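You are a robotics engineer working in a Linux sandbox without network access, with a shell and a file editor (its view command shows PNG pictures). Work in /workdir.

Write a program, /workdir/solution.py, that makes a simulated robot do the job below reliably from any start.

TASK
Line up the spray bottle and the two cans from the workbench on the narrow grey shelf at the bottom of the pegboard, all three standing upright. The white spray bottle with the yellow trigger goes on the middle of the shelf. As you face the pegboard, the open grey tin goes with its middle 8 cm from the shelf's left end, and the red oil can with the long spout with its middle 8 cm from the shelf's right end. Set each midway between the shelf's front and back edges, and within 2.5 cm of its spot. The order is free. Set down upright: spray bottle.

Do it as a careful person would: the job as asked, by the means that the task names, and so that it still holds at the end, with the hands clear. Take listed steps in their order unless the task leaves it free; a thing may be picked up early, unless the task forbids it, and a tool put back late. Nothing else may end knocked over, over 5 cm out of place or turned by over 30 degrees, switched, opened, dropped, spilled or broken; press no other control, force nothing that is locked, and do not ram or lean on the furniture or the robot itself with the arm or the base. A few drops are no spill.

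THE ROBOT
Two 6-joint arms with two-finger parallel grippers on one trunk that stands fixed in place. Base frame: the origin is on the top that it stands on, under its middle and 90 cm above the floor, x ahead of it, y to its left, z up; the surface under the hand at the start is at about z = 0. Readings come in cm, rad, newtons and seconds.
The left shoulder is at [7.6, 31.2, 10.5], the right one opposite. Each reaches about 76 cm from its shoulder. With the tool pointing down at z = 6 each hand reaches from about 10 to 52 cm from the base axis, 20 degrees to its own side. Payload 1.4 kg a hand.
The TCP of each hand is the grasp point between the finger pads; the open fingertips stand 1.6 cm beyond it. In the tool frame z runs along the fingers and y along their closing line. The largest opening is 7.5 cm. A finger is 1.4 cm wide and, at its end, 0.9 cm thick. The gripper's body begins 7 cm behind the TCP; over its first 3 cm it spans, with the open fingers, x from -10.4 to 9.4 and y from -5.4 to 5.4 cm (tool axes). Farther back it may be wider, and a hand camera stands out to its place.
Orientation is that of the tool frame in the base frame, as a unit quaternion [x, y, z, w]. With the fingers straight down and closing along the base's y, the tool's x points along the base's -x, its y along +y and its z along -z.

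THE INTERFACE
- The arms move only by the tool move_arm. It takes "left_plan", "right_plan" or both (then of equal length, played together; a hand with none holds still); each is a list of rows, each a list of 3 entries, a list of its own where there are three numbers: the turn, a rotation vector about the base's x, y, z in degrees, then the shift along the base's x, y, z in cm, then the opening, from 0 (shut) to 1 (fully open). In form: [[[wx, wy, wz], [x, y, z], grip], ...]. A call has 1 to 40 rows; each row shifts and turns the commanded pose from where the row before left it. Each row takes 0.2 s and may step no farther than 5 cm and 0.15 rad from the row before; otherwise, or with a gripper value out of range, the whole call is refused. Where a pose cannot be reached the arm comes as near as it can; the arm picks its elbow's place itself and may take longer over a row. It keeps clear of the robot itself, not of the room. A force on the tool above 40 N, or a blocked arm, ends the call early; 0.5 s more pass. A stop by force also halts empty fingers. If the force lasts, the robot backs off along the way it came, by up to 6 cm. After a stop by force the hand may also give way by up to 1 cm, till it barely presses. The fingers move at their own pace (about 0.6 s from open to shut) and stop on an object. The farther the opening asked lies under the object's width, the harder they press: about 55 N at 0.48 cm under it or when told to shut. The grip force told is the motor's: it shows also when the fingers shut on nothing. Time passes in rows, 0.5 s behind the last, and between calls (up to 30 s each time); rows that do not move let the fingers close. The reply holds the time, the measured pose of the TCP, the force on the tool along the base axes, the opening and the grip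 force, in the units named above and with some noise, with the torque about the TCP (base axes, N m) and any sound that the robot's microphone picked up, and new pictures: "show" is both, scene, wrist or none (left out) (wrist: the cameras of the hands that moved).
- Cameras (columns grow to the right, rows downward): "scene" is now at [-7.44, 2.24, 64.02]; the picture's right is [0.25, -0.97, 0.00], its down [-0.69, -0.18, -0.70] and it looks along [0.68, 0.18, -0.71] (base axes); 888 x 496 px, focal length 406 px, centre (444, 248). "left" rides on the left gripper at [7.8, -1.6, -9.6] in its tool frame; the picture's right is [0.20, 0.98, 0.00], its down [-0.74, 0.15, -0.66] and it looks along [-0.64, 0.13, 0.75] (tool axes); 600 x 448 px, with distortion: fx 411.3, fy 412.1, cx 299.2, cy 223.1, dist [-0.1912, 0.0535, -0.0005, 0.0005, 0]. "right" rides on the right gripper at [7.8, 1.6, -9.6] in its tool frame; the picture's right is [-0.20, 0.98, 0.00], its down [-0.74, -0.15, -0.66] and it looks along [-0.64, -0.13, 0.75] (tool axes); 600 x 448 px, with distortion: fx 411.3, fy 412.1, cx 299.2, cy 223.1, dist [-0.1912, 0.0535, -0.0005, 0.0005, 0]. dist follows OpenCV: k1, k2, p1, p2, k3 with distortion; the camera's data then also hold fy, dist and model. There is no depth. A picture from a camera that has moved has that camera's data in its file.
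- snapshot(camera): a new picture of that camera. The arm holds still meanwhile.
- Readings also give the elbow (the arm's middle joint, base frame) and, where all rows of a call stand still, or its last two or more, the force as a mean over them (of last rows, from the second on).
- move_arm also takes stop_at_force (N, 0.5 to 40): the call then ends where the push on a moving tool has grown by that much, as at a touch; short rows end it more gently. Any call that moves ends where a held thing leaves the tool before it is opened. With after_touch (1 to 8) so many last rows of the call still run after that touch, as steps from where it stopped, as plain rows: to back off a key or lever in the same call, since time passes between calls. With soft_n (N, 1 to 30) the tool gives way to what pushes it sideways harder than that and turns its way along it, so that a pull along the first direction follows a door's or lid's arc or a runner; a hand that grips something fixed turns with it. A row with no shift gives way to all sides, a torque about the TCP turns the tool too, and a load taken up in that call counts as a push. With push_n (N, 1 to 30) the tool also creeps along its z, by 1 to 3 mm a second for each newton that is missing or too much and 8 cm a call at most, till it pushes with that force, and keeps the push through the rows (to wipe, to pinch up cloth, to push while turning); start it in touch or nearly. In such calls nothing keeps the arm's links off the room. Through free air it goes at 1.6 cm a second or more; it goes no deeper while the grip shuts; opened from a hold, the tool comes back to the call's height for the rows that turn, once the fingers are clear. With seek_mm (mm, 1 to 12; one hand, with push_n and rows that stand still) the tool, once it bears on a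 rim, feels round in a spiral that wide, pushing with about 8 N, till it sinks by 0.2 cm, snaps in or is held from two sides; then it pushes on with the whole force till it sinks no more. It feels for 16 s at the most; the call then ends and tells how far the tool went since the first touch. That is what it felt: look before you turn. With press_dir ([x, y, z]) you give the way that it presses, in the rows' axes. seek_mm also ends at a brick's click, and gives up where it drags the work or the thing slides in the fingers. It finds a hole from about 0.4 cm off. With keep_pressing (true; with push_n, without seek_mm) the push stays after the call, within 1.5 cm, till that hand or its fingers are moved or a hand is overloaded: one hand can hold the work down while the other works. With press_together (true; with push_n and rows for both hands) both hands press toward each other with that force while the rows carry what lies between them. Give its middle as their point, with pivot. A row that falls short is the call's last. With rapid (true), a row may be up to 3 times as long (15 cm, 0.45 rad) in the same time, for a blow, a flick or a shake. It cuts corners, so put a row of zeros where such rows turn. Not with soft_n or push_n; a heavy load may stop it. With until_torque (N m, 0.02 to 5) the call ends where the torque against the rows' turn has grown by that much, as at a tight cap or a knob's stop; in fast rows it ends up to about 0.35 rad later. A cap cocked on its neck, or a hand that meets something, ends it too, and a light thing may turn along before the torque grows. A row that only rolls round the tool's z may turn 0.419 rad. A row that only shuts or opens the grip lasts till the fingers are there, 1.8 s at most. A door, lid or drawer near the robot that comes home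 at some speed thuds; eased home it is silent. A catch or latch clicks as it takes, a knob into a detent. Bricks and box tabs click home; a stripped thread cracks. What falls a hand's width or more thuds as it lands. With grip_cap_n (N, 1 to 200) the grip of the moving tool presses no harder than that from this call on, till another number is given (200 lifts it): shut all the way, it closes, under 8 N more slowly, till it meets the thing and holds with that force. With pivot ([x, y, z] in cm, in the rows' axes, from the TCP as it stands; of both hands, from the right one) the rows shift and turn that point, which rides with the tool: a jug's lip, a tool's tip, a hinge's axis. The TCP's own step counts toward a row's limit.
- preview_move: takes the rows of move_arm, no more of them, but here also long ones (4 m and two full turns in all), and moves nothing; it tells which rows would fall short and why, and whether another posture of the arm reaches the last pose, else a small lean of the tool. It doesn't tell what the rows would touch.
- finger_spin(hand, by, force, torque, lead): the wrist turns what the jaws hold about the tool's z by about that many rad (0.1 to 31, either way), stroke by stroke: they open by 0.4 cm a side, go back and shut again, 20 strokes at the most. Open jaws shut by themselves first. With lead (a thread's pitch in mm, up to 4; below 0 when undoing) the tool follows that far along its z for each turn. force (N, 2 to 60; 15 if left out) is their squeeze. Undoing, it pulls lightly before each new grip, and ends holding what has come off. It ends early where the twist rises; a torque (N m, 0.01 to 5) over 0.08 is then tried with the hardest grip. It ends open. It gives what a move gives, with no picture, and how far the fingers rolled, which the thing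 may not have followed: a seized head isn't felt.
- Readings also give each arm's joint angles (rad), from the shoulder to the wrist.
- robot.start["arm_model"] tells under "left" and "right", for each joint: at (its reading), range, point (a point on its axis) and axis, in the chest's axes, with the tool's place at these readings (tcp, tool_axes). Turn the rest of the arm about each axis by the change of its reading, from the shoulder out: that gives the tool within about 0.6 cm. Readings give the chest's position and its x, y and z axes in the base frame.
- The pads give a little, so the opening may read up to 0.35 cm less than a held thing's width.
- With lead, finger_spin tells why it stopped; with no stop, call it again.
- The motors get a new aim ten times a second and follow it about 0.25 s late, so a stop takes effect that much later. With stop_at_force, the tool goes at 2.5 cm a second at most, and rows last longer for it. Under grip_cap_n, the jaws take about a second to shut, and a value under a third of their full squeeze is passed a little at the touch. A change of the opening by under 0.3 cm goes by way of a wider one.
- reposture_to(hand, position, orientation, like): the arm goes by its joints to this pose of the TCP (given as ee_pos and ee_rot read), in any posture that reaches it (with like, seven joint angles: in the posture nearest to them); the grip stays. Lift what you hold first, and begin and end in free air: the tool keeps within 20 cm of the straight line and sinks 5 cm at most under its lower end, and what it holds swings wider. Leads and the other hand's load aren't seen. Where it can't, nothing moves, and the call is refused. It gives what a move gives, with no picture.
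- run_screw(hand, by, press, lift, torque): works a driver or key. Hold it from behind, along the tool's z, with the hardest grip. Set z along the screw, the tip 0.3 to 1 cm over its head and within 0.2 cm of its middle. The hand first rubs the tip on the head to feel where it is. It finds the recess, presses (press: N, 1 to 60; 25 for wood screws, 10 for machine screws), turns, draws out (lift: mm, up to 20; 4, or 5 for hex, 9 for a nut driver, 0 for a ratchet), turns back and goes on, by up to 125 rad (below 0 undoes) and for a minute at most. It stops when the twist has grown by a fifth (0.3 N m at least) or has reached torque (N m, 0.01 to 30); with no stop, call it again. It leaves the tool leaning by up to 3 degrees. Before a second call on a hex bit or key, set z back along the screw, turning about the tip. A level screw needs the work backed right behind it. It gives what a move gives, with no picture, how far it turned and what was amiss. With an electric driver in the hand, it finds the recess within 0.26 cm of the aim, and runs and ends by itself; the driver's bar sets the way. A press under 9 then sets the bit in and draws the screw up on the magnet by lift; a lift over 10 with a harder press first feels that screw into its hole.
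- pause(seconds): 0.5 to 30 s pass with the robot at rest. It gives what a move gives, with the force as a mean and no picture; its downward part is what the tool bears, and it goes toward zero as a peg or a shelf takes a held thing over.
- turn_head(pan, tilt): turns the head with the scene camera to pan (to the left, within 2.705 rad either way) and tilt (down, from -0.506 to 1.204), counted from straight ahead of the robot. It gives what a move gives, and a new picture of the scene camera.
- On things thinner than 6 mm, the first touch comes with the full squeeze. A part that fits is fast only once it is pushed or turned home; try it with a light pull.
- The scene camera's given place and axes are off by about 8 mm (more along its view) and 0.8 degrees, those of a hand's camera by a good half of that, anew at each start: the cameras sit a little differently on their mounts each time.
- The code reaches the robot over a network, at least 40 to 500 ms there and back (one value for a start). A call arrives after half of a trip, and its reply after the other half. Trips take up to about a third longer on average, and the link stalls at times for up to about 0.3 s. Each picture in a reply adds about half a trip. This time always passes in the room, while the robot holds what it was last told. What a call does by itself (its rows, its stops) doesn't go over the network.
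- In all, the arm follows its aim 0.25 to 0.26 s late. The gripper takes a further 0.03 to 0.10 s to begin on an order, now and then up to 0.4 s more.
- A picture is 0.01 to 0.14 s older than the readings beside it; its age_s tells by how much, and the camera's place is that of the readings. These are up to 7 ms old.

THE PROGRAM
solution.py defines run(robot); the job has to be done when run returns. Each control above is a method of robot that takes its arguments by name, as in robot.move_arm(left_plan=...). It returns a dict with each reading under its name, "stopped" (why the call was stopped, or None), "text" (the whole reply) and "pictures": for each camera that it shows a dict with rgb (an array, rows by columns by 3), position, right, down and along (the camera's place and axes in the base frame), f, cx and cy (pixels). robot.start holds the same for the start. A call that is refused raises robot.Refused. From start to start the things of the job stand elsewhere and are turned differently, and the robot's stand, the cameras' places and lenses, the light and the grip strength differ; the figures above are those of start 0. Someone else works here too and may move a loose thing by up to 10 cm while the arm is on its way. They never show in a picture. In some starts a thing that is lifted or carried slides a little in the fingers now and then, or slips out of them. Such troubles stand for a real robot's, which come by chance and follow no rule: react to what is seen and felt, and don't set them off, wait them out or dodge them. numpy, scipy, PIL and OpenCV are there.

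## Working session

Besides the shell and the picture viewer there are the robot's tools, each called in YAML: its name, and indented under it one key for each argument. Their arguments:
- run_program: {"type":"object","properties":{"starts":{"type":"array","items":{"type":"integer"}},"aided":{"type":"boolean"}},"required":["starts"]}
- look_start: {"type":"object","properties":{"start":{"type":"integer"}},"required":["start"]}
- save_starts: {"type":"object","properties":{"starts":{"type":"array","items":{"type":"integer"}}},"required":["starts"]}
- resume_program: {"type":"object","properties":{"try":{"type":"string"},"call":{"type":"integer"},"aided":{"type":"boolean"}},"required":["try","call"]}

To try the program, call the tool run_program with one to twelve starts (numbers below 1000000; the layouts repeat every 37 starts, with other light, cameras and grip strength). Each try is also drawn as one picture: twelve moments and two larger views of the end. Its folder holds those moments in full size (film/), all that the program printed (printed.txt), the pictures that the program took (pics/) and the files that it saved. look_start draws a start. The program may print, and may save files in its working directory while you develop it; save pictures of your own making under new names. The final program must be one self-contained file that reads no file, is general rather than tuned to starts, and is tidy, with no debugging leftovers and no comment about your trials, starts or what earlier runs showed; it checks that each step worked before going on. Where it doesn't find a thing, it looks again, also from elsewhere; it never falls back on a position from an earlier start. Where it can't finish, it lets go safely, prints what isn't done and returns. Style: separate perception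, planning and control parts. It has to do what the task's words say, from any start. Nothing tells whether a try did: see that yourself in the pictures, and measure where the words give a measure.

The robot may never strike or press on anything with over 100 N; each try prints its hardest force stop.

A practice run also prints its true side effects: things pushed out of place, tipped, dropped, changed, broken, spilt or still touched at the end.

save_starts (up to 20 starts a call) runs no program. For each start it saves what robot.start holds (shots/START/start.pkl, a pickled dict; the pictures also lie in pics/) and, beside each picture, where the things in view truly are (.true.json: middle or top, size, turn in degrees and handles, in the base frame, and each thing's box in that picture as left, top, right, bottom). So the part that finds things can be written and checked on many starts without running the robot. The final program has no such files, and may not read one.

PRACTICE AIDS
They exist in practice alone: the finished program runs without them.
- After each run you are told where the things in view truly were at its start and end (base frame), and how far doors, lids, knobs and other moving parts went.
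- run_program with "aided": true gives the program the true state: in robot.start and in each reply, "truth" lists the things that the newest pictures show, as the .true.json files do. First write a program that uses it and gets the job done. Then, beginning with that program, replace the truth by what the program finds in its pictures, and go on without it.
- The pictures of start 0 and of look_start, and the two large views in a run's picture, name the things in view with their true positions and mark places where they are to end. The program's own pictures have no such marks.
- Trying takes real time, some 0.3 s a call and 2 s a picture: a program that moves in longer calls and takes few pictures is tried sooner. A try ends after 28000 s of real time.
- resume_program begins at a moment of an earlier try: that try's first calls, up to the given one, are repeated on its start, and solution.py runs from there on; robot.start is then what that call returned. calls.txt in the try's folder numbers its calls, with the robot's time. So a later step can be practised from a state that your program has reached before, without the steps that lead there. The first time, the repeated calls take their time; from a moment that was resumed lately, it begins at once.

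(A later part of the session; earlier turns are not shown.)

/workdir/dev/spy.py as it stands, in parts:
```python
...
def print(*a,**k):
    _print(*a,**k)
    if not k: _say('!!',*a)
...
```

run_program:
  starts: [239,240,241,242,243,244,246,247,248,249,250,251]

```text
start 239: the program ran to its end; ended at 349 s after 144 calls; force stops 0; side effects: none; picture: runs/052_start239/film.png
truly, at the start (base frame, cm): degreaser spray bottle middle [36.3, 14.9, 11.2], turned 0.0 degrees; pegboard shelf top [47.7, 27.0, 25.8], turned -90.0 degrees; nut tin middle [32.1, 30.4, 3.0], turned 7.0 degrees; oil can middle [36.7, -8.8, 9.4], turned -92.0 degrees; clogged sanding disc middle [25.0, -24.5, 0.1], turned -60.0 degrees; bench scale middle [42.3, -40.0, 0.9], turned -90.0 degrees; degreaser spray bottle trigger middle [33.2, 14.9, 18.0], turned to -0.0 degrees (shut 0.0, open 20.0); ink pad lid middle [31.6, -58.9, 0.2], turned to 180.0 degrees (shut 0.0, open 180.0); blue backing pad middle [42.3, -37.0, 55.0], turned 30.0 degrees
truly, at the end (base frame, cm): degreaser spray bottle middle [47.0, 27.1, 37.0], turned 0.0 degrees; pegboard shelf top [47.7, 27.0, 25.8], turned -90.0 degrees; nut tin middle [48.1, 43.2, 28.8], turned 50.0 degrees; oil can middle [47.9, 10.9, 35.2], turned -59.0 degrees; clogged sanding disc middle [25.0, -24.5, 0.1], turned -60.0 degrees; bench scale middle [42.3, -40.0, 0.9], turned -90.0 degrees; degreaser spray bottle trigger middle [44.0, 27.1, 43.8], turned to -0.0 degrees (shut 0.0, open 20.0); ink pad lid middle [31.6, -58.9, 0.2], turned to 180.0 degrees (shut 0.0, open 180.0); masking tape middle [50.2, 58.8, 61.8], turned 79.0 degrees; blue backing pad middle [42.3, -37.0, 55.0], turned 30.0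 degrees
truly, parts that move: degreaser spray bottle trigger turns from 0 (shut) to 20 (open) degrees: -0 at the start, -0 to -0 on the way, -0 at the end; ink pad lid turns from 0 (shut) to 180 (open) degrees: 180 at the start, 180 to 180 on the way, 180 at the end; socket switch turns from -7 (shut) to 7 (open) degrees: -7 at the start, -7 to -7 on the way, -7 at the end; second socket switch turns from -7 (shut) to 7 (open) degrees: 7 at the start, 7 to 7 on the way, 7 at the end

start 240: the program ran to its end; ended at 320 s after 145 calls; force stops 0; side effects: none; picture: runs/052_start240/film.png
truly, at the start (base frame, cm): degreaser spray bottle middle [45.1, 19.0, 11.2], turned 0.0 degrees; pegboard shelf top [52.7, 27.0, 25.8], turned -90.0 degrees; nut tin middle [35.8, 32.9, 3.0], turned -4.0 degrees; oil can middle [46.9, 3.7, 9.4], turned -14.0 degrees; degreaser spray bottle trigger middle [42.0, 19.0, 18.0], turned to -0.0 degrees (shut 0.0, open 20.0); clogged sanding disc middle [30.0, -24.5, 0.1], turned -60.0 degrees; bench scale middle [47.3, -40.0, 0.9], turned -90.0 degrees; bench scale tare button middle [38.7, -45.5, 1.9], slid to -0.0 (shut 0.0, open 0.2); ink pad lid middle [36.6, -58.9, 0.2], turned to 180.0 degrees (shut 0.0, open 180.0); rubber stamp middle [26.8, -63.0, 3.9], turned -90.0 degrees; ink pad middle [36.6, -66.0, 0.7], turned 0.0 degrees; blue backing pad middle [47.3, -37.0, 55.0], turned 30.0 degrees
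truly, at the end (base frame, cm): degreaser spray bottle middle [52.1, 26.9, 37.0], turned 0.0 degrees; pegboard shelf top [52.7, 27.0, 25.8], turned -90.0 degrees; nut tin middle [52.3, 43.4, 28.8], turned 6.0 degrees; oil can middle [52.8, 11.2, 35.2], turned 55.0 degrees; clogged sanding disc middle [30.0, -24.5, 0.1], turned -60.0 degrees; bench scale middle [47.3, -40.0, 0.9], turned -90.0 degrees; bench scale tare button middle [38.7, -45.5, 1.9], slid to -0.0 (shut 0.0, open 0.2); socket switch middle [58.4, -45.5, 18.7], turned to -7.0 degrees (shut -7.0, open 7.0); degreaser spray bottle trigger middle [49.0, 26.9, 43.8], turned to -0.0 degrees (shut 0.0, open 20.0); blue backing pad middle [47.3, -37.0, 55.0], turned 30.0 degrees; masking tape middle [55.2, 58.8, 61.8], turned 79.0 degrees
truly, parts that move: degreaser spray bottle trigger turns from 0 (shut) to 20 (open) degrees: -0 at the start, -0 to -0 on the way, -0 at the end; bench scale tare button slides from 0 (shut) to 2 (open) mm: -0 at the start, -0 to -0 on the way, -0 at the end; ink pad lid turns from 0 (shut) to 180 (open) degrees: 180 at the start, 180 to 180 on the way, 180 at the end; socket switch turns from -7 (shut) to 7 (open) degrees: -7 at the start, -7 to -7 on the way, -7 at the end; second socket switch turns from -7 (shut) to 7 (open) degrees: 7 at the start, 7 to 7 on the way, 7 at the end

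start 241: the program ran to its end; ended at 499 s after 214 calls; force stops 0; side effects: none; picture: runs/052_start241/film.png
truly, at the start (base frame, cm): degreaser spray bottle middle [31.6, 20.1, 11.2], turned 0.0 degrees; pegboard shelf top [52.7, 22.0, 25.8], turned -90.0 degrees; nut tin middle [47.0, 26.9, 3.0], turned 98.0 degrees; oil can middle [46.4, 2.5, 9.4], turned 167.0 degrees; degreaser spray bottle trigger middle [28.5, 20.1, 18.0], turned to -0.0 degrees (shut 0.0, open 20.0); clogged sanding disc middle [30.0, -29.5, 0.1], turned -60.0 degrees; bench scale middle [47.3, -45.0, 0.9], turned -90.0 degrees; bench scale tare button middle [38.7, -50.5, 1.9], slid to -0.0 (shut 0.0, open 0.2)
truly, at the end (base frame, cm): degreaser spray bottle middle [52.3, 22.0, 37.0], turned 0.0 degrees; pegboard shelf top [52.7, 22.0, 25.8], turned -90.0 degrees; nut tin middle [53.2, 37.8, 28.8], turned 112.0 degrees; oil can middle [52.9, 6.2, 35.2], turned -153.0 degrees; clogged sanding disc middle [30.0, -29.5, 0.1], turned -60.0 degrees; bench scale middle [47.3, -45.0, 0.9], turned -90.0 degrees; bench scale tare button middle [38.7, -50.5, 1.9], slid to -0.0 (shut 0.0, open 0.2); degreaser spray bottle trigger middle [49.2, 22.0, 43.8], turned to -0.0 degrees (shut 0.0, open 20.0); masking tape middle [55.2, 53.8, 61.8], turned 79.0 degrees
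truly, parts that move: degreaser spray bottle trigger turns from 0 (shut) to 20 (open) degrees: -0 at the start, -0 to -0 on the way, -0 at the end; bench scale tare button slides from 0 (shut) to 2 (open) mm: -0 at the start, -0 to -0 on the way, -0 at the end; socket switch turns from -7 (shut) to 7 (open) degrees: -7 at the start, -7 to -7 on the way, -7 at the end; second socket switch turns from -7 (shut) to 7 (open) degrees: 7 at the start, 7 to 7 on the way, 7 at the end; ink pad lid turns from 0 (shut) to 180 (open) degrees: 180 at the start, 180 to 180 on the way, 180 at the end

start 242: the program ran to its end; ended at 331 s after 165 calls; force stops 0; side effects: none; picture: runs/052_start242/film.png
truly, at the start (base frame, cm): degreaser spray bottle middle [39.8, 14.1, 11.2], turned 0.0 degrees; pegboard shelf top [52.7, 27.0, 25.8], turned -90.0 degrees; nut tin middle [50.6, 26.1, 3.0], turned -85.0 degrees; oil can middle [45.4, -1.0, 9.4], turned -179.0 degrees; clogged sanding disc middle [30.0, -24.5, 0.1], turned -60.0 degrees; bench scale middle [47.3, -40.0, 0.9], turned -90.0 degrees; degreaser spray bottle trigger middle [36.7, 14.1, 18.0], turned to -0.0 degrees (shut 0.0, open 20.0); bench scale tare button middle [38.7, -45.5, 1.9], slid to -0.0 (shut 0.0, open 0.2); socket switch middle [58.4, -45.5, 18.7], turned to -7.0 degrees (shut -7.0, open 7.0); ink pad lid middle [36.6, -58.9, 0.2], turned to 180.0 degrees (shut 0.0, open 180.0); rubber stamp middle [26.8, -63.0, 3.9], turned -90.0 degrees; ink pad middle [36.6, -66.0, 0.7], turned 0.0 degrees; blue backing pad middle [47.3, -37.0, 55.0], turned 30.0 degrees
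truly, at the end (base frame, cm): degreaser spray bottle middle [52.2, 27.0, 37.0], turned 0.0 degrees; pegboard shelf top [52.7, 27.0, 25.8], turned -90.0 degrees; nut tin middle [53.0, 43.0, 28.8], turned -91.0 degrees; oil can middle [52.9, 10.9, 35.2], turned -98.0 degrees; clogged sanding disc middle [30.0, -24.5, 0.1], turned -60.0 degrees; bench scale middle [47.3, -40.0, 0.9], turned -90.0 degrees; bench scale tare button middle [38.7, -45.5, 1.9], slid to -0.0 (shut 0.0, open 0.2); socket switch middle [58.4, -45.5, 18.7], turned to -7.0 degrees (shut -7.0, open 7.0); degreaser spray bottle trigger middle [49.1, 27.0, 43.8], turned to -0.0 degrees (shut 0.0, open 20.0)
truly, parts that move: degreaser spray bottle trigger turns from 0 (shut) to 20 (open) degrees: -0 at the start, -0 to -0 on the way, -0 at the end; bench scale tare button slides from 0 (shut) to 2 (open) mm: -0 at the start, -0 to -0 on the way, -0 at the end; socket switch turns from -7 (shut) to 7 (open) degrees: -7 at the start, -7 to -7 on the way, -7 at the end; ink pad lid turns from 0 (shut) to 180 (open) degrees: 180 at the start, 180 to 180 on the way, 180 at the end; second socket switch turns from -7 (shut) to 7 (open) degrees: 7 at the start, 7 to 7 on the way, 7 at the end

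start 243: the program ran to its end; ended at 338 s after 143 calls; force stops 0; side effects: none; picture: runs/052_start243/film.png
truly, at the start (base frame, cm): degreaser spray bottle middle [45.8, 30.3, 11.2], turned 0.0 degrees; pegboard shelf top [52.7, 37.0, 25.8], turned -90.0 degrees; nut tin middle [32.5, 36.0, 3.0], turned 90.0 degrees; oil can middle [41.4, 18.4, 9.4], turned 88.0 degrees; bench scale tare button middle [38.7, -35.5, 1.9], slid to -0.0 (shut 0.0, open 0.2); bench scale middle [47.3, -30.0, 0.9], turned -90.0 degrees; socket switch middle [58.4, -35.5, 18.7], turned to -7.0 degrees (shut -7.0, open 7.0); clogged sanding disc middle [30.0, -14.5, 0.1], turned -60.0 degrees; ink pad lid middle [36.6, -48.9, 0.2], turned to 180.0 degrees (shut 0.0, open 180.0); degreaser spray bottle trigger middle [42.7, 30.3, 18.0], turned to -0.0 degrees (shut 0.0, open 20.0); blue backing pad middle [47.3, -27.0, 55.0], turned 30.0 degrees
truly, at the end (base frame, cm): degreaser spray bottle middle [52.0, 37.2, 37.0], turned 0.0 degrees; pegboard shelf top [52.7, 37.0, 25.8], turned -90.0 degrees; nut tin middle [52.8, 52.8, 28.8], turned 113.0 degrees; oil can middle [53.1, 21.0, 35.2], turned 128.0 degrees; bench scale tare button middle [38.7, -35.5, 1.9], slid to -0.0 (shut 0.0, open 0.2); bench scale middle [47.3, -30.0, 0.9], turned -90.0 degrees; socket switch middle [58.4, -35.5, 18.7], turned to -7.0 degrees (shut -7.0, open 7.0); clogged sanding disc middle [30.0, -14.5, 0.1], turned -60.0 degrees; ink pad lid middle [36.6, -48.9, 0.2], turned to 180.0 degrees (shut 0.0, open 180.0); degreaser spray bottle trigger middle [48.9, 37.2, 43.8], turned to -0.0 degrees (shut 0.0, open 20.0); ink pad middle [36.6, -56.0, 0.7], turned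 0.0 degrees; blue backing pad middle [47.3, -27.0, 55.0], turned 30.0 degrees
truly, parts that move: bench scale tare button slides from 0 (shut) to 2 (open) mm: -0 at the start, -0 to -0 on the way, -0 at the end; socket switch turns from -7 (shut) to 7 (open) degrees: -7 at the start, -7 to -7 on the way, -7 at the end; ink pad lid turns from 0 (shut) to 180 (open) degrees: 180 at the start, 180 to 180 on the way, 180 at the end; degreaser spray bottle trigger turns from 0 (shut) to 20 (open) degrees: -0 at the start, -0 to -0 on the way, -0 at the end

start 244: the program ran to its end; ended at 386 s after 170 calls; force stops 0; side effects: none; picture: runs/052_start244/film.png
truly, at the start (base frame, cm): degreaser spray bottle middle [43.2, 14.3, 11.2], turned 0.0 degrees; pegboard shelf top [47.7, 27.0, 25.8], turned -90.0 degrees; nut tin middle [26.1, 29.4, 3.0], turned 7.0 degrees; oil can middle [36.5, -5.3, 9.4], turned 101.0 degrees; clogged sanding disc middle [25.0, -24.5, 0.1], turned -60.0 degrees; bench scale middle [42.3, -40.0, 0.9], turned -90.0 degrees; degreaser spray bottle trigger middle [40.1, 14.3, 18.0], turned to -0.0 degrees (shut 0.0, open 20.0); ink pad lid middle [31.6, -58.9, 0.2], turned to 180.0 degrees (shut 0.0, open 180.0); blue backing pad middle [42.3, -37.0, 55.0], turned 30.0 degrees
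truly, at the end (base frame, cm): degreaser spray bottle middle [47.2, 27.2, 37.0], turned 0.0 degrees; pegboard shelf top [47.7, 27.0, 25.8], turned -90.0 degrees; nut tin middle [47.8, 43.1, 28.8], turned 61.0 degrees; oil can middle [47.9, 11.0, 35.2], turned -153.0 degrees; clogged sanding disc middle [25.0, -24.5, 0.1], turned -60.0 degrees; bench scale middle [42.3, -40.0, 0.9], turned -90.0 degrees; degreaser spray bottle trigger middle [44.1, 27.2, 43.8], turned to -0.0 degrees (shut 0.0, open 20.0); masking tape middle [50.2, 58.8, 61.8], turned 79.0 degrees; ink pad lid middle [31.6, -58.9, 0.2], turned to 180.0 degrees (shut 0.0, open 180.0); blue backing pad middle [42.3, -37.0, 55.0], turned 30.0 degrees
truly, parts that move: degreaser spray bottle trigger turns from 0 (shut) to 20 (open) degrees: -0 at the start, -0 to -0 on the way, -0 at the end; ink pad lid turns from 0 (shut) to 180 (open) degrees: 180 at the start, 180 to 180 on the way, 180 at the end; socket switch turns from -7 (shut) to 7 (open) degrees: -7 at the start, -7 to -7 on the way, -7 at the end; second socket switch turns from -7 (shut) to 7 (open) degrees: 7 at the start, 7 to 7 on the way, 7 at the end
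Looking again: the oil can is not where it was thought to be.

start 246: the program ran to its end; ended at 343 s after 137 calls; force stops 0; side effects: none; picture: runs/052_start246/film.png
truly, at the start (base frame, cm): degreaser spray bottle middle [38.4, 17.0, 11.2], turned 0.0 degrees; pegboard shelf top [52.7, 27.0, 25.8], turned -90.0 degrees; nut tin middle [38.9, 33.8, 3.0], turned -6.0 degrees; oil can middle [50.0, 11.0, 9.4], turned 9.0 degrees; degreaser spray bottle trigger middle [35.3, 17.0, 18.0], turned to -0.0 degrees (shut 0.0, open 20.0); bench scale middle [47.3, -40.0, 0.9], turned -90.0 degrees; clogged sanding disc middle [30.0, -24.5, 0.1], turned -60.0 degrees; bench scale tare button middle [38.7, -45.5, 1.9], slid to -0.0 (shut 0.0, open 0.2); ink pad lid middle [36.6, -58.9, 0.2], turned to 180.0 degrees (shut 0.0, open 180.0); rubber stamp middle [26.8, -63.0, 3.9], turned -90.0 degrees; ink pad middle [36.6, -66.0, 0.7], turned 0.0 degrees; blue backing pad middle [47.3, -37.0, 55.0], turned 30.0 degrees
truly, at the end (base frame, cm): degreaser spray bottle middle [52.0, 27.1, 37.0], turned 0.0 degrees; pegboard shelf top [52.7, 27.0, 25.8], turned -90.0 degrees; nut tin middle [52.6, 43.4, 28.8], turned 9.0 degrees; oil can middle [52.7, 11.2, 35.2], turned 70.0 degrees; bench scale middle [47.3, -40.0, 0.9], turned -90.0 degrees; clogged sanding disc middle [30.0, -24.5, 0.1], turned -60.0 degrees; bench scale tare button middle [38.7, -45.5, 1.9], slid to -0.0 (shut 0.0, open 0.2); socket switch middle [58.4, -45.5, 18.7], turned to -7.0 degrees (shut -7.0, open 7.0); ink pad lid middle [36.6, -58.9, 0.2], turned to 180.0 degrees (shut 0.0, open 180.0); degreaser spray bottle trigger middle [49.0, 27.0, 43.8],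 turned to -0.0 degrees (shut 0.0, open 20.0); ink pad middle [36.6, -66.0, 0.7], turned 0.0 degrees; blue backing pad middle [47.3, -37.0, 55.0], turned 30.0 degrees; masking tape middle [55.2, 58.8, 61.8], turned 79.0 degrees
truly, parts that move: degreaser spray bottle trigger turns from 0 (shut) to 20 (open) degrees: -0 at the start, -0 to -0 on the way, -0 at the end; bench scale tare button slides from 0 (shut) to 2 (open) mm: -0 at the start, -0 to -0 on the way, -0 at the end; ink pad lid turns from 0 (shut) to 180 (open) degrees: 180 at the start, 180 to 180 on the way, 180 at the end; socket switch turns from -7 (shut) to 7 (open) degrees: -7 at the start, -7 to -7 on the way, -7 at the end
Looking again: the grey tin has slid in the fingers.

start 247: the program ran to its end; ended at 351 s after 158 calls; force stops 0; side effects: none; picture: runs/052_start247/film.png
truly, at the start (base frame, cm): degreaser spray bottle middle [33.2, 17.8, 11.2], turned 0.0 degrees; pegboard shelf top [52.7, 27.0, 25.8], turned -90.0 degrees; nut tin middle [39.8, 30.0, 3.0], turned 97.0 degrees; oil can middle [47.3, 9.1, 9.4], turned -5.0 degrees; degreaser spray bottle trigger middle [30.1, 17.8, 18.0], turned to -0.0 degrees (shut 0.0, open 20.0); clogged sanding disc middle [30.0, -24.5, 0.1], turned -60.0 degrees; bench scale middle [47.3, -40.0, 0.9], turned -90.0 degrees; bench scale tare button middle [38.7, -45.5, 1.9], slid to -0.0 (shut 0.0, open 0.2); socket switch middle [58.4, -45.5, 18.7], turned to -7.0 degrees (shut -7.0, open 7.0)
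truly, at the end (base frame, cm): degreaser spray bottle middle [52.2, 27.3, 37.0], turned -8.0 degrees; pegboard shelf top [52.7, 27.0, 25.8], turned -90.0 degrees; nut tin middle [52.9, 42.8, 28.8], turned 118.0 degrees; oil can middle [53.1, 11.2, 35.2], turned 70.0 degrees; clogged sanding disc middle [30.0, -24.5, 0.1], turned -60.0 degrees; bench scale middle [47.3, -40.0, 0.9], turned -90.0 degrees; bench scale tare button middle [38.7, -45.5, 1.9], slid to -0.0 (shut 0.0, open 0.2); socket switch middle [58.4, -45.5, 18.7], turned to -7.0 degrees (shut -7.0, open 7.0); degreaser spray bottle trigger middle [49.2, 27.7, 43.8], turned to -0.0 degrees (shut 0.0, open 20.0); masking tape middle [55.2, 58.8, 61.8], turned 79.0 degrees
truly, parts that move: degreaser spray bottle trigger turns from 0 (shut) to 20 (open) degrees: -0 at the start, -0 to -0 on the way, -0 at the end; bench scale tare button slides from 0 (shut) to 2 (open) mm: -0 at the start, -0 to -0 on the way, -0 at the end; socket switch turns from -7 (shut) to 7 (open) degrees: -7 at the start, -7 to -7 on the way, -7 at the end; second socket switch turns from -7 (shut) to 7 (open) degrees: 7 at the start, 7 to 7 on the way, 7 at the end

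start 248: the program ran to its end; ended at 416 s after 177 calls; force stops 0; side effects: none; picture: runs/052_start248/film.png
truly, at the start (base frame, cm): degreaser spray bottle middle [41.5, 25.7, 11.2], turned 0.0 degrees; pegboard shelf top [47.7, 42.0, 25.8], turned -90.0 degrees; nut tin middle [38.1, 44.2, 3.0], turned 174.0 degrees; oil can middle [22.4, 16.8, 9.4], turned -75.0 degrees; bench scale middle [42.3, -25.0, 0.9], turned -90.0 degrees; bench scale tare button middle [33.7, -30.5, 1.9], slid to -0.0 (shut 0.0, open 0.2); socket switch middle [53.4, -30.5, 18.7], turned to -7.0 degrees (shut -7.0, open 7.0); second socket switch middle [53.4, -33.5, 18.7], turned to 7.0 degrees (shut -7.0, open 7.0); clogged sanding disc middle [25.0, -9.5, 0.1], turned -60.0 degrees; degreaser spray bottle trigger middle [38.4, 25.7, 18.0], turned to -0.0 degrees (shut 0.0, open 20.0); ink pad lid middle [31.6, -43.9, 0.2], turned to 180.0 degrees (shut 0.0, open 180.0)
truly, at the end (base frame, cm): degreaser spray bottle middle [47.5, 42.4, 37.0], turned 11.0 degrees; pegboard shelf top [47.7, 42.0, 25.8], turned -90.0 degrees; nut tin middle [47.8, 57.8, 28.8], turned 179.0 degrees; oil can middle [48.1, 26.1, 35.2], turned 43.0 degrees; bench scale middle [42.3, -25.0, 0.9], turned -90.0 degrees; bench scale tare button middle [33.7, -30.5, 1.9], slid to -0.0 (shut 0.0, open 0.2); socket switch middle [53.4, -30.5, 18.7], turned to -7.0 degrees (shut -7.0, open 7.0); second socket switch middle [53.4, -33.5, 18.7], turned to 7.0 degrees (shut -7.0, open 7.0); clogged sanding disc middle [25.0, -9.5, 0.1], turned -60.0 degrees; degreaser spray bottle trigger middle [44.4, 41.8, 43.8], turned to -0.0 degrees (shut 0.0, open 20.0); ink pad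 lid middle [31.6, -43.9, 0.2], turned to 180.0 degrees (shut 0.0, open 180.0); ink pad middle [31.6, -51.0, 0.7], turned 0.0 degrees; rubber stamp middle [21.8, -48.0, 3.9], turned -90.0 degrees; blue backing pad middle [42.3, -22.0, 55.0], turned 30.0 degrees; measuring jug middle [42.8, -64.0, 7.3], turned -120.0 degrees; spanner middle [50.8, 25.6, 57.2], turned 168.0 degrees
truly, parts that move: bench scale tare button slides from 0 (shut) to 2 (open) mm: -0 at the start, -0 to -0 on the way, -0 at the end; socket switch turns from -7 (shut) to 7 (open) degrees: -7 at the start, -7 to -7 on the way, -7 at the end; second socket switch turns from -7 (shut) to 7 (open) degrees: 7 at the start, 7 to 7 on the way, 7 at the end; degreaser spray bottle trigger turns from 0 (shut) to 20 (open) degrees: -0 at the start, -0 to -0 on the way, -0 at the end; ink pad lid turns from 0 (shut) to 180 (open) degrees: 180 at the start, 180 to 180 on the way, 180 at the end
Looking again: the spray bottle has slid in the fingers.
Looking again: a move ended early (stopped in row 10 (left hand): the held thing left the tool; the commanded pose is now the measured one).
Looking again: the oil can is not in the fingers.
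Looking again: the oil can is not where it was thought to be.

start 249: the program ran to its end; ended at 298 s after 150 calls; force stops 0; side effects: none; picture: runs/052_start249/film.png
truly, at the start (base frame, cm): degreaser spray bottle middle [36.2, 17.7, 11.2], turned 0.0 degrees; pegboard shelf top [47.7, 32.0, 25.8], turned -90.0 degrees; nut tin middle [36.8, 35.8, 3.0], turned -2.0 degrees; oil can middle [45.8, 0.7, 9.4], turned -107.0 degrees; bench scale middle [42.3, -35.0, 0.9], turned -90.0 degrees; clogged sanding disc middle [25.0, -19.5, 0.1], turned -60.0 degrees; degreaser spray bottle trigger middle [33.1, 17.7, 18.0], turned to -0.0 degrees (shut 0.0, open 20.0); bench scale tare button middle [33.7, -40.5, 1.9], slid to -0.0 (shut 0.0, open 0.2); socket switch middle [53.4, -40.5, 18.7], turned to -7.0 degrees (shut -7.0, open 7.0); ink pad lid middle [31.6, -53.9, 0.2], turned to 180.0 degrees (shut 0.0, open 180.0); rubber stamp middle [21.8, -58.0, 3.9], turned -90.0 degrees; ink pad middle [31.6, -61.0, 0.7], turned 0.0 degrees; blue backing pad middle [42.3, -32.0, 55.0], turned 30.0 degrees
truly, at the end (base frame, cm): degreaser spray bottle middle [47.2, 32.1, 37.0], turned 1.0 degrees; pegboard shelf top [47.7, 32.0, 25.8], turned -90.0 degrees; nut tin middle [47.8, 47.6, 28.8], turned -1.0 degrees; oil can middle [47.7, 16.0, 35.2], turned -70.0 degrees; bench scale middle [42.3, -35.0, 0.9], turned -90.0 degrees; clogged sanding disc middle [25.0, -19.5, 0.1], turned -60.0 degrees; bench scale tare button middle [33.7, -40.5, 1.9], slid to -0.0 (shut 0.0, open 0.2); socket switch middle [53.4, -40.5, 18.7], turned to -7.0 degrees (shut -7.0, open 7.0); degreaser spray bottle trigger middle [44.1, 32.1, 43.8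], turned to -0.0 degrees (shut 0.0, open 20.0); masking tape middle [50.2, 63.8, 61.8], turned 79.0 degrees; blue backing pad middle [42.3, -32.0, 55.0], turned 30.0 degrees
truly, parts that move: degreaser spray bottle trigger turns from 0 (shut) to 20 (open) degrees: -0 at the start, -0 to -0 on the way, -0 at the end; bench scale tare button slides from 0 (shut) to 2 (open) mm: -0 at the start, -0 to -0 on the way, -0 at the end; socket switch turns from -7 (shut) to 7 (open) degrees: -7 at the start, -7 to -7 on the way, -7 at the end; ink pad lid turns from 0 (shut) to 180 (open) degrees: 180 at the start, 180 to 180 on the way, 180 at the end

start 250: the program ran to its end; ended at 443 s after 191 calls; force stops 0; side effects: none; picture: runs/052_start250/film.png
truly, at the start (base frame, cm): degreaser spray bottle middle [19.7, 15.0, 11.2], turned 0.0 degrees; pegboard shelf top [47.7, 22.0, 25.8], turned -90.0 degrees; nut tin middle [26.1, 27.7, 3.0], turned 172.0 degrees; oil can middle [24.8, -7.1, 9.4], turned 15.0 degrees; clogged sanding disc middle [25.0, -29.5, 0.1], turned -60.0 degrees; bench scale middle [42.3, -45.0, 0.9], turned -90.0 degrees; bench scale tare button middle [33.7, -50.5, 1.9], slid to -0.0 (shut 0.0, open 0.2); degreaser spray bottle trigger middle [16.6, 15.0, 18.0], turned to -0.0 degrees (shut 0.0, open 20.0)
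truly, at the end (base frame, cm): degreaser spray bottle middle [47.1, 22.0, 37.0], turned -5.0 degrees; pegboard shelf top [47.7, 22.0, 25.8], turned -90.0 degrees; nut tin middle [47.8, 37.9, 28.8], turned -149.0 degrees; oil can middle [48.1, 6.1, 35.2], turned 66.0 degrees; clogged sanding disc middle [25.0, -29.5, 0.1], turned -60.0 degrees; bench scale middle [42.3, -45.0, 0.9], turned -90.0 degrees; bench scale tare button middle [33.7, -50.5, 1.9], slid to -0.0 (shut 0.0, open 0.2); degreaser spray bottle trigger middle [44.0, 22.3, 43.8], turned to -0.0 degrees (shut 0.0, open 20.0); masking tape middle [50.2, 53.8, 61.8], turned 79.0 degrees
truly, parts that move: bench scale tare button slides from 0 (shut) to 2 (open) mm: -0 at the start, -0 to -0 on the way, -0 at the end; degreaser spray bottle trigger turns from 0 (shut) to 20 (open) degrees: -0 at the start, -0 to -0 on the way, -0 at the end; socket switch turns from -7 (shut) to 7 (open) degrees: -7 at the start, -7 to -7 on the way, -7 at the end; second socket switch turns from -7 (shut) to 7 (open) degrees: 7 at the start, 7 to 7 on the way, 7 at the end

start 251: the program ran to its end; ended at 326 s after 148 calls; force stops 0; side effects: none; picture: runs/052_start251/film.png
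truly, at the start (base frame, cm): degreaser spray bottle middle [48.5, 8.7, 11.2], turned 0.0 degrees; pegboard shelf top [52.7, 27.0, 25.8], turned -90.0 degrees; nut tin middle [41.3, 32.5, 3.0], turned 1.0 degrees; oil can middle [33.9, -8.0, 9.4], turned -83.0 degrees; clogged sanding disc middle [30.0, -24.5, 0.1], turned -60.0 degrees; bench scale middle [47.3, -40.0, 0.9], turned -90.0 degrees; bench scale tare button middle [38.7, -45.5, 1.9], slid to -0.0 (shut 0.0, open 0.2); degreaser spray bottle trigger middle [45.4, 8.7, 18.0], turned to -0.0 degrees (shut 0.0, open 20.0); ink pad lid middle [36.6, -58.9, 0.2], turned to 180.0 degrees (shut 0.0, open 180.0); rubber stamp middle [26.8, -63.0, 3.9], turned -90.0 degrees; ink pad middle [36.6, -66.0, 0.7], turned 0.0 degrees; blue backing pad middle [47.3, -37.0, 55.0], turned 30.0 degrees
truly, at the end (base frame, cm): degreaser spray bottle middle [52.1, 27.0, 37.0], turned -1.0 degrees; pegboard shelf top [52.7, 27.0, 25.8], turned -90.0 degrees; nut tin middle [52.5, 42.7, 28.8], turned 12.0 degrees; oil can middle [53.0, 11.0, 35.2], turned -16.0 degrees; clogged sanding disc middle [30.0, -24.5, 0.1], turned -60.0 degrees; bench scale middle [47.3, -40.0, 0.9], turned -90.0 degrees; bench scale tare button middle [38.7, -45.5, 1.9], slid to -0.0 (shut 0.0, open 0.2); socket switch middle [58.4, -45.5, 18.7], turned to -7.0 degrees (shut -7.0, open 7.0); degreaser spray bottle trigger middle [49.0, 27.0, 43.8], turned to -0.0 degrees (shut 0.0, open 20.0)
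truly, parts that move: bench scale tare button slides from 0 (shut) to 2 (open) mm: -0 at the start, -0 to -0 on the way, -0 at the end; degreaser spray bottle trigger turns from 0 (shut) to 20 (open) degrees: -0 at the start, -0 to -0 on the way, -0 at the end; ink pad lid turns from 0 (shut) to 180 (open) degrees: 180 at the start, 180 to 180 on the way, 180 at the end; socket switch turns from -7 (shut) to 7 (open) degrees: -7 at the start, -7 to -7 on the way, -7 at the end; second socket switch turns from -7 (shut) to 7 (open) degrees: 7 at the start, 7 to 7 on the way, 7 at the end
```

```bash
cd /workdir && cmp solution.py dev/bak/final_051.py && echo same && wc -l solution.py && python -c "import ast;ast.parse(open('solution.py').read());print('parses')" && grep -nE "open\(|pickle|truth|np\.load|imread|imwrite|\.save\(" solution.py; grep -nE "^import|^from" solution.py; grep -niE "#.*(start [0-9]|trial|earlier run|debug|try [0-9])" solution.py; sed -n 1,60p solution.py
```

```text
same
2024 solution.py
parses
8:import copy
9:import itertools
10:from collections import namedtuple
11:from contextlib import suppress
13:import cv2
14:import numpy as np
15:from scipy.ndimage import distance_transform_edt
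16:from scipy.optimize import least_squares
17:from scipy.sparse import csr_matrix
18:from scipy.sparse.csgraph import dijkstra
19:from scipy.spatial import cKDTree
20:from scipy.spatial.transform import Rotation
"""Line up the tin, the spray bottle and the oil can on the pegboard's shelf.

The file has four parts: models (shapes and kinematics), perception, planning
and control.  Lengths are in cm and angles in rad.  Poses are 4 x 4 matrices in
the base frame.  The pegboard's grid of holes is the common reference of the
head camera and the hand camera.
"""
import copy
import itertools
from collections import namedtuple
from contextlib import suppress

import cv2
import numpy as np
from scipy.ndimage import distance_transform_edt
from scipy.optimize import least_squares
from scipy.sparse import csr_matrix
from scipy.sparse.csgraph import dijkstra
from scipy.spatial import cKDTree
from scipy.spatial.transform import Rotation

deg = np.radians
UP = np.array([0.0, 0.0, 1.0])


# =============================================================================
# Models
# =============================================================================

def shift(offset):
    offset = np.asarray(offset, float)
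    pose = np.tile(np.eye(4), offset.shape[:-1] + (1, 1))
    pose[..., :3, 3] = offset
    return pose


def turn(axis, angle):
    """Rotation about the x (0), y (1) or z (2) axis."""
    angle = np.asarray(angle, float)
    pose = np.tile(np.eye(4), angle.shape + (1, 1))
    a, b = (axis + 1) % 3, (axis + 2) % 3
    pose[..., a, a] = pose[..., b, b] = np.cos(angle)
    pose[..., b, a] = np.sin(angle)
    pose[..., a, b] = -pose[..., b, a]
    return pose


def rigid(rotation, position):
    pose = shift(position)
    pose[:3, :3] = rotation.as_matrix()
    return pose


def inverse(pose):
    back = shift(np.zeros(pose.shape[:-2] + (3,)))
    back[..., :3, :3] = np.swapaxes(pose[..., :3, :3], -1, -2)
    return back @ shift(-pose[..., :3, 3])


def apply(pose, points):
```

```bash
cd /workdir && ls -d */ | tail -30; for d in $(find . -maxdepth 3 -name printed.txt | grep -E "05[12]" | sort); do echo "== $d"; cat $d | head -12; done
```

```text
dev/
parts/
pics/
runs/
shots/
start0/
v/
== ./runs/051_start227/printed.txt
== ./runs/051_start228/printed.txt
== ./runs/051_start229/printed.txt
== ./runs/051_start230/printed.txt
== ./runs/051_start231/printed.txt
== ./runs/051_start232/printed.txt
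== ./runs/051_start233/printed.txt
Looking again: the oil can has slid in the fingers.
Looking again: the grey tin has slid in the fingers.
== ./runs/051_start234/printed.txt
== ./runs/051_start235/printed.txt
== ./runs/051_start236/printed.txt
== ./runs/051_start237/printed.txt
== ./runs/051_start238/printed.txt
== ./runs/052_start239/printed.txt
== ./runs/052_start240/printed.txt
== ./runs/052_start241/printed.txt
== ./runs/052_start242/printed.txt
== ./runs/052_start243/printed.txt
== ./runs/052_start244/printed.txt
Looking again: the oil can is not where it was thought to be.
== ./runs/052_start246/printed.txt
Looking again: the grey tin has slid in the fingers.
== ./runs/052_start247/printed.txt
== ./runs/052_start248/printed.txt
Looking again: the spray bottle has slid in the fingers.
Looking again: a move ended early (stopped in row 10 (left hand): the held thing left the tool; the commanded pose is now the measured one).
Looking again: the oil can is not in the fingers.
Looking again: the oil can is not where it was thought to be.
== ./runs/052_start249/printed.txt
== ./runs/052_start250/printed.txt
== ./runs/052_start251/printed.txt
```

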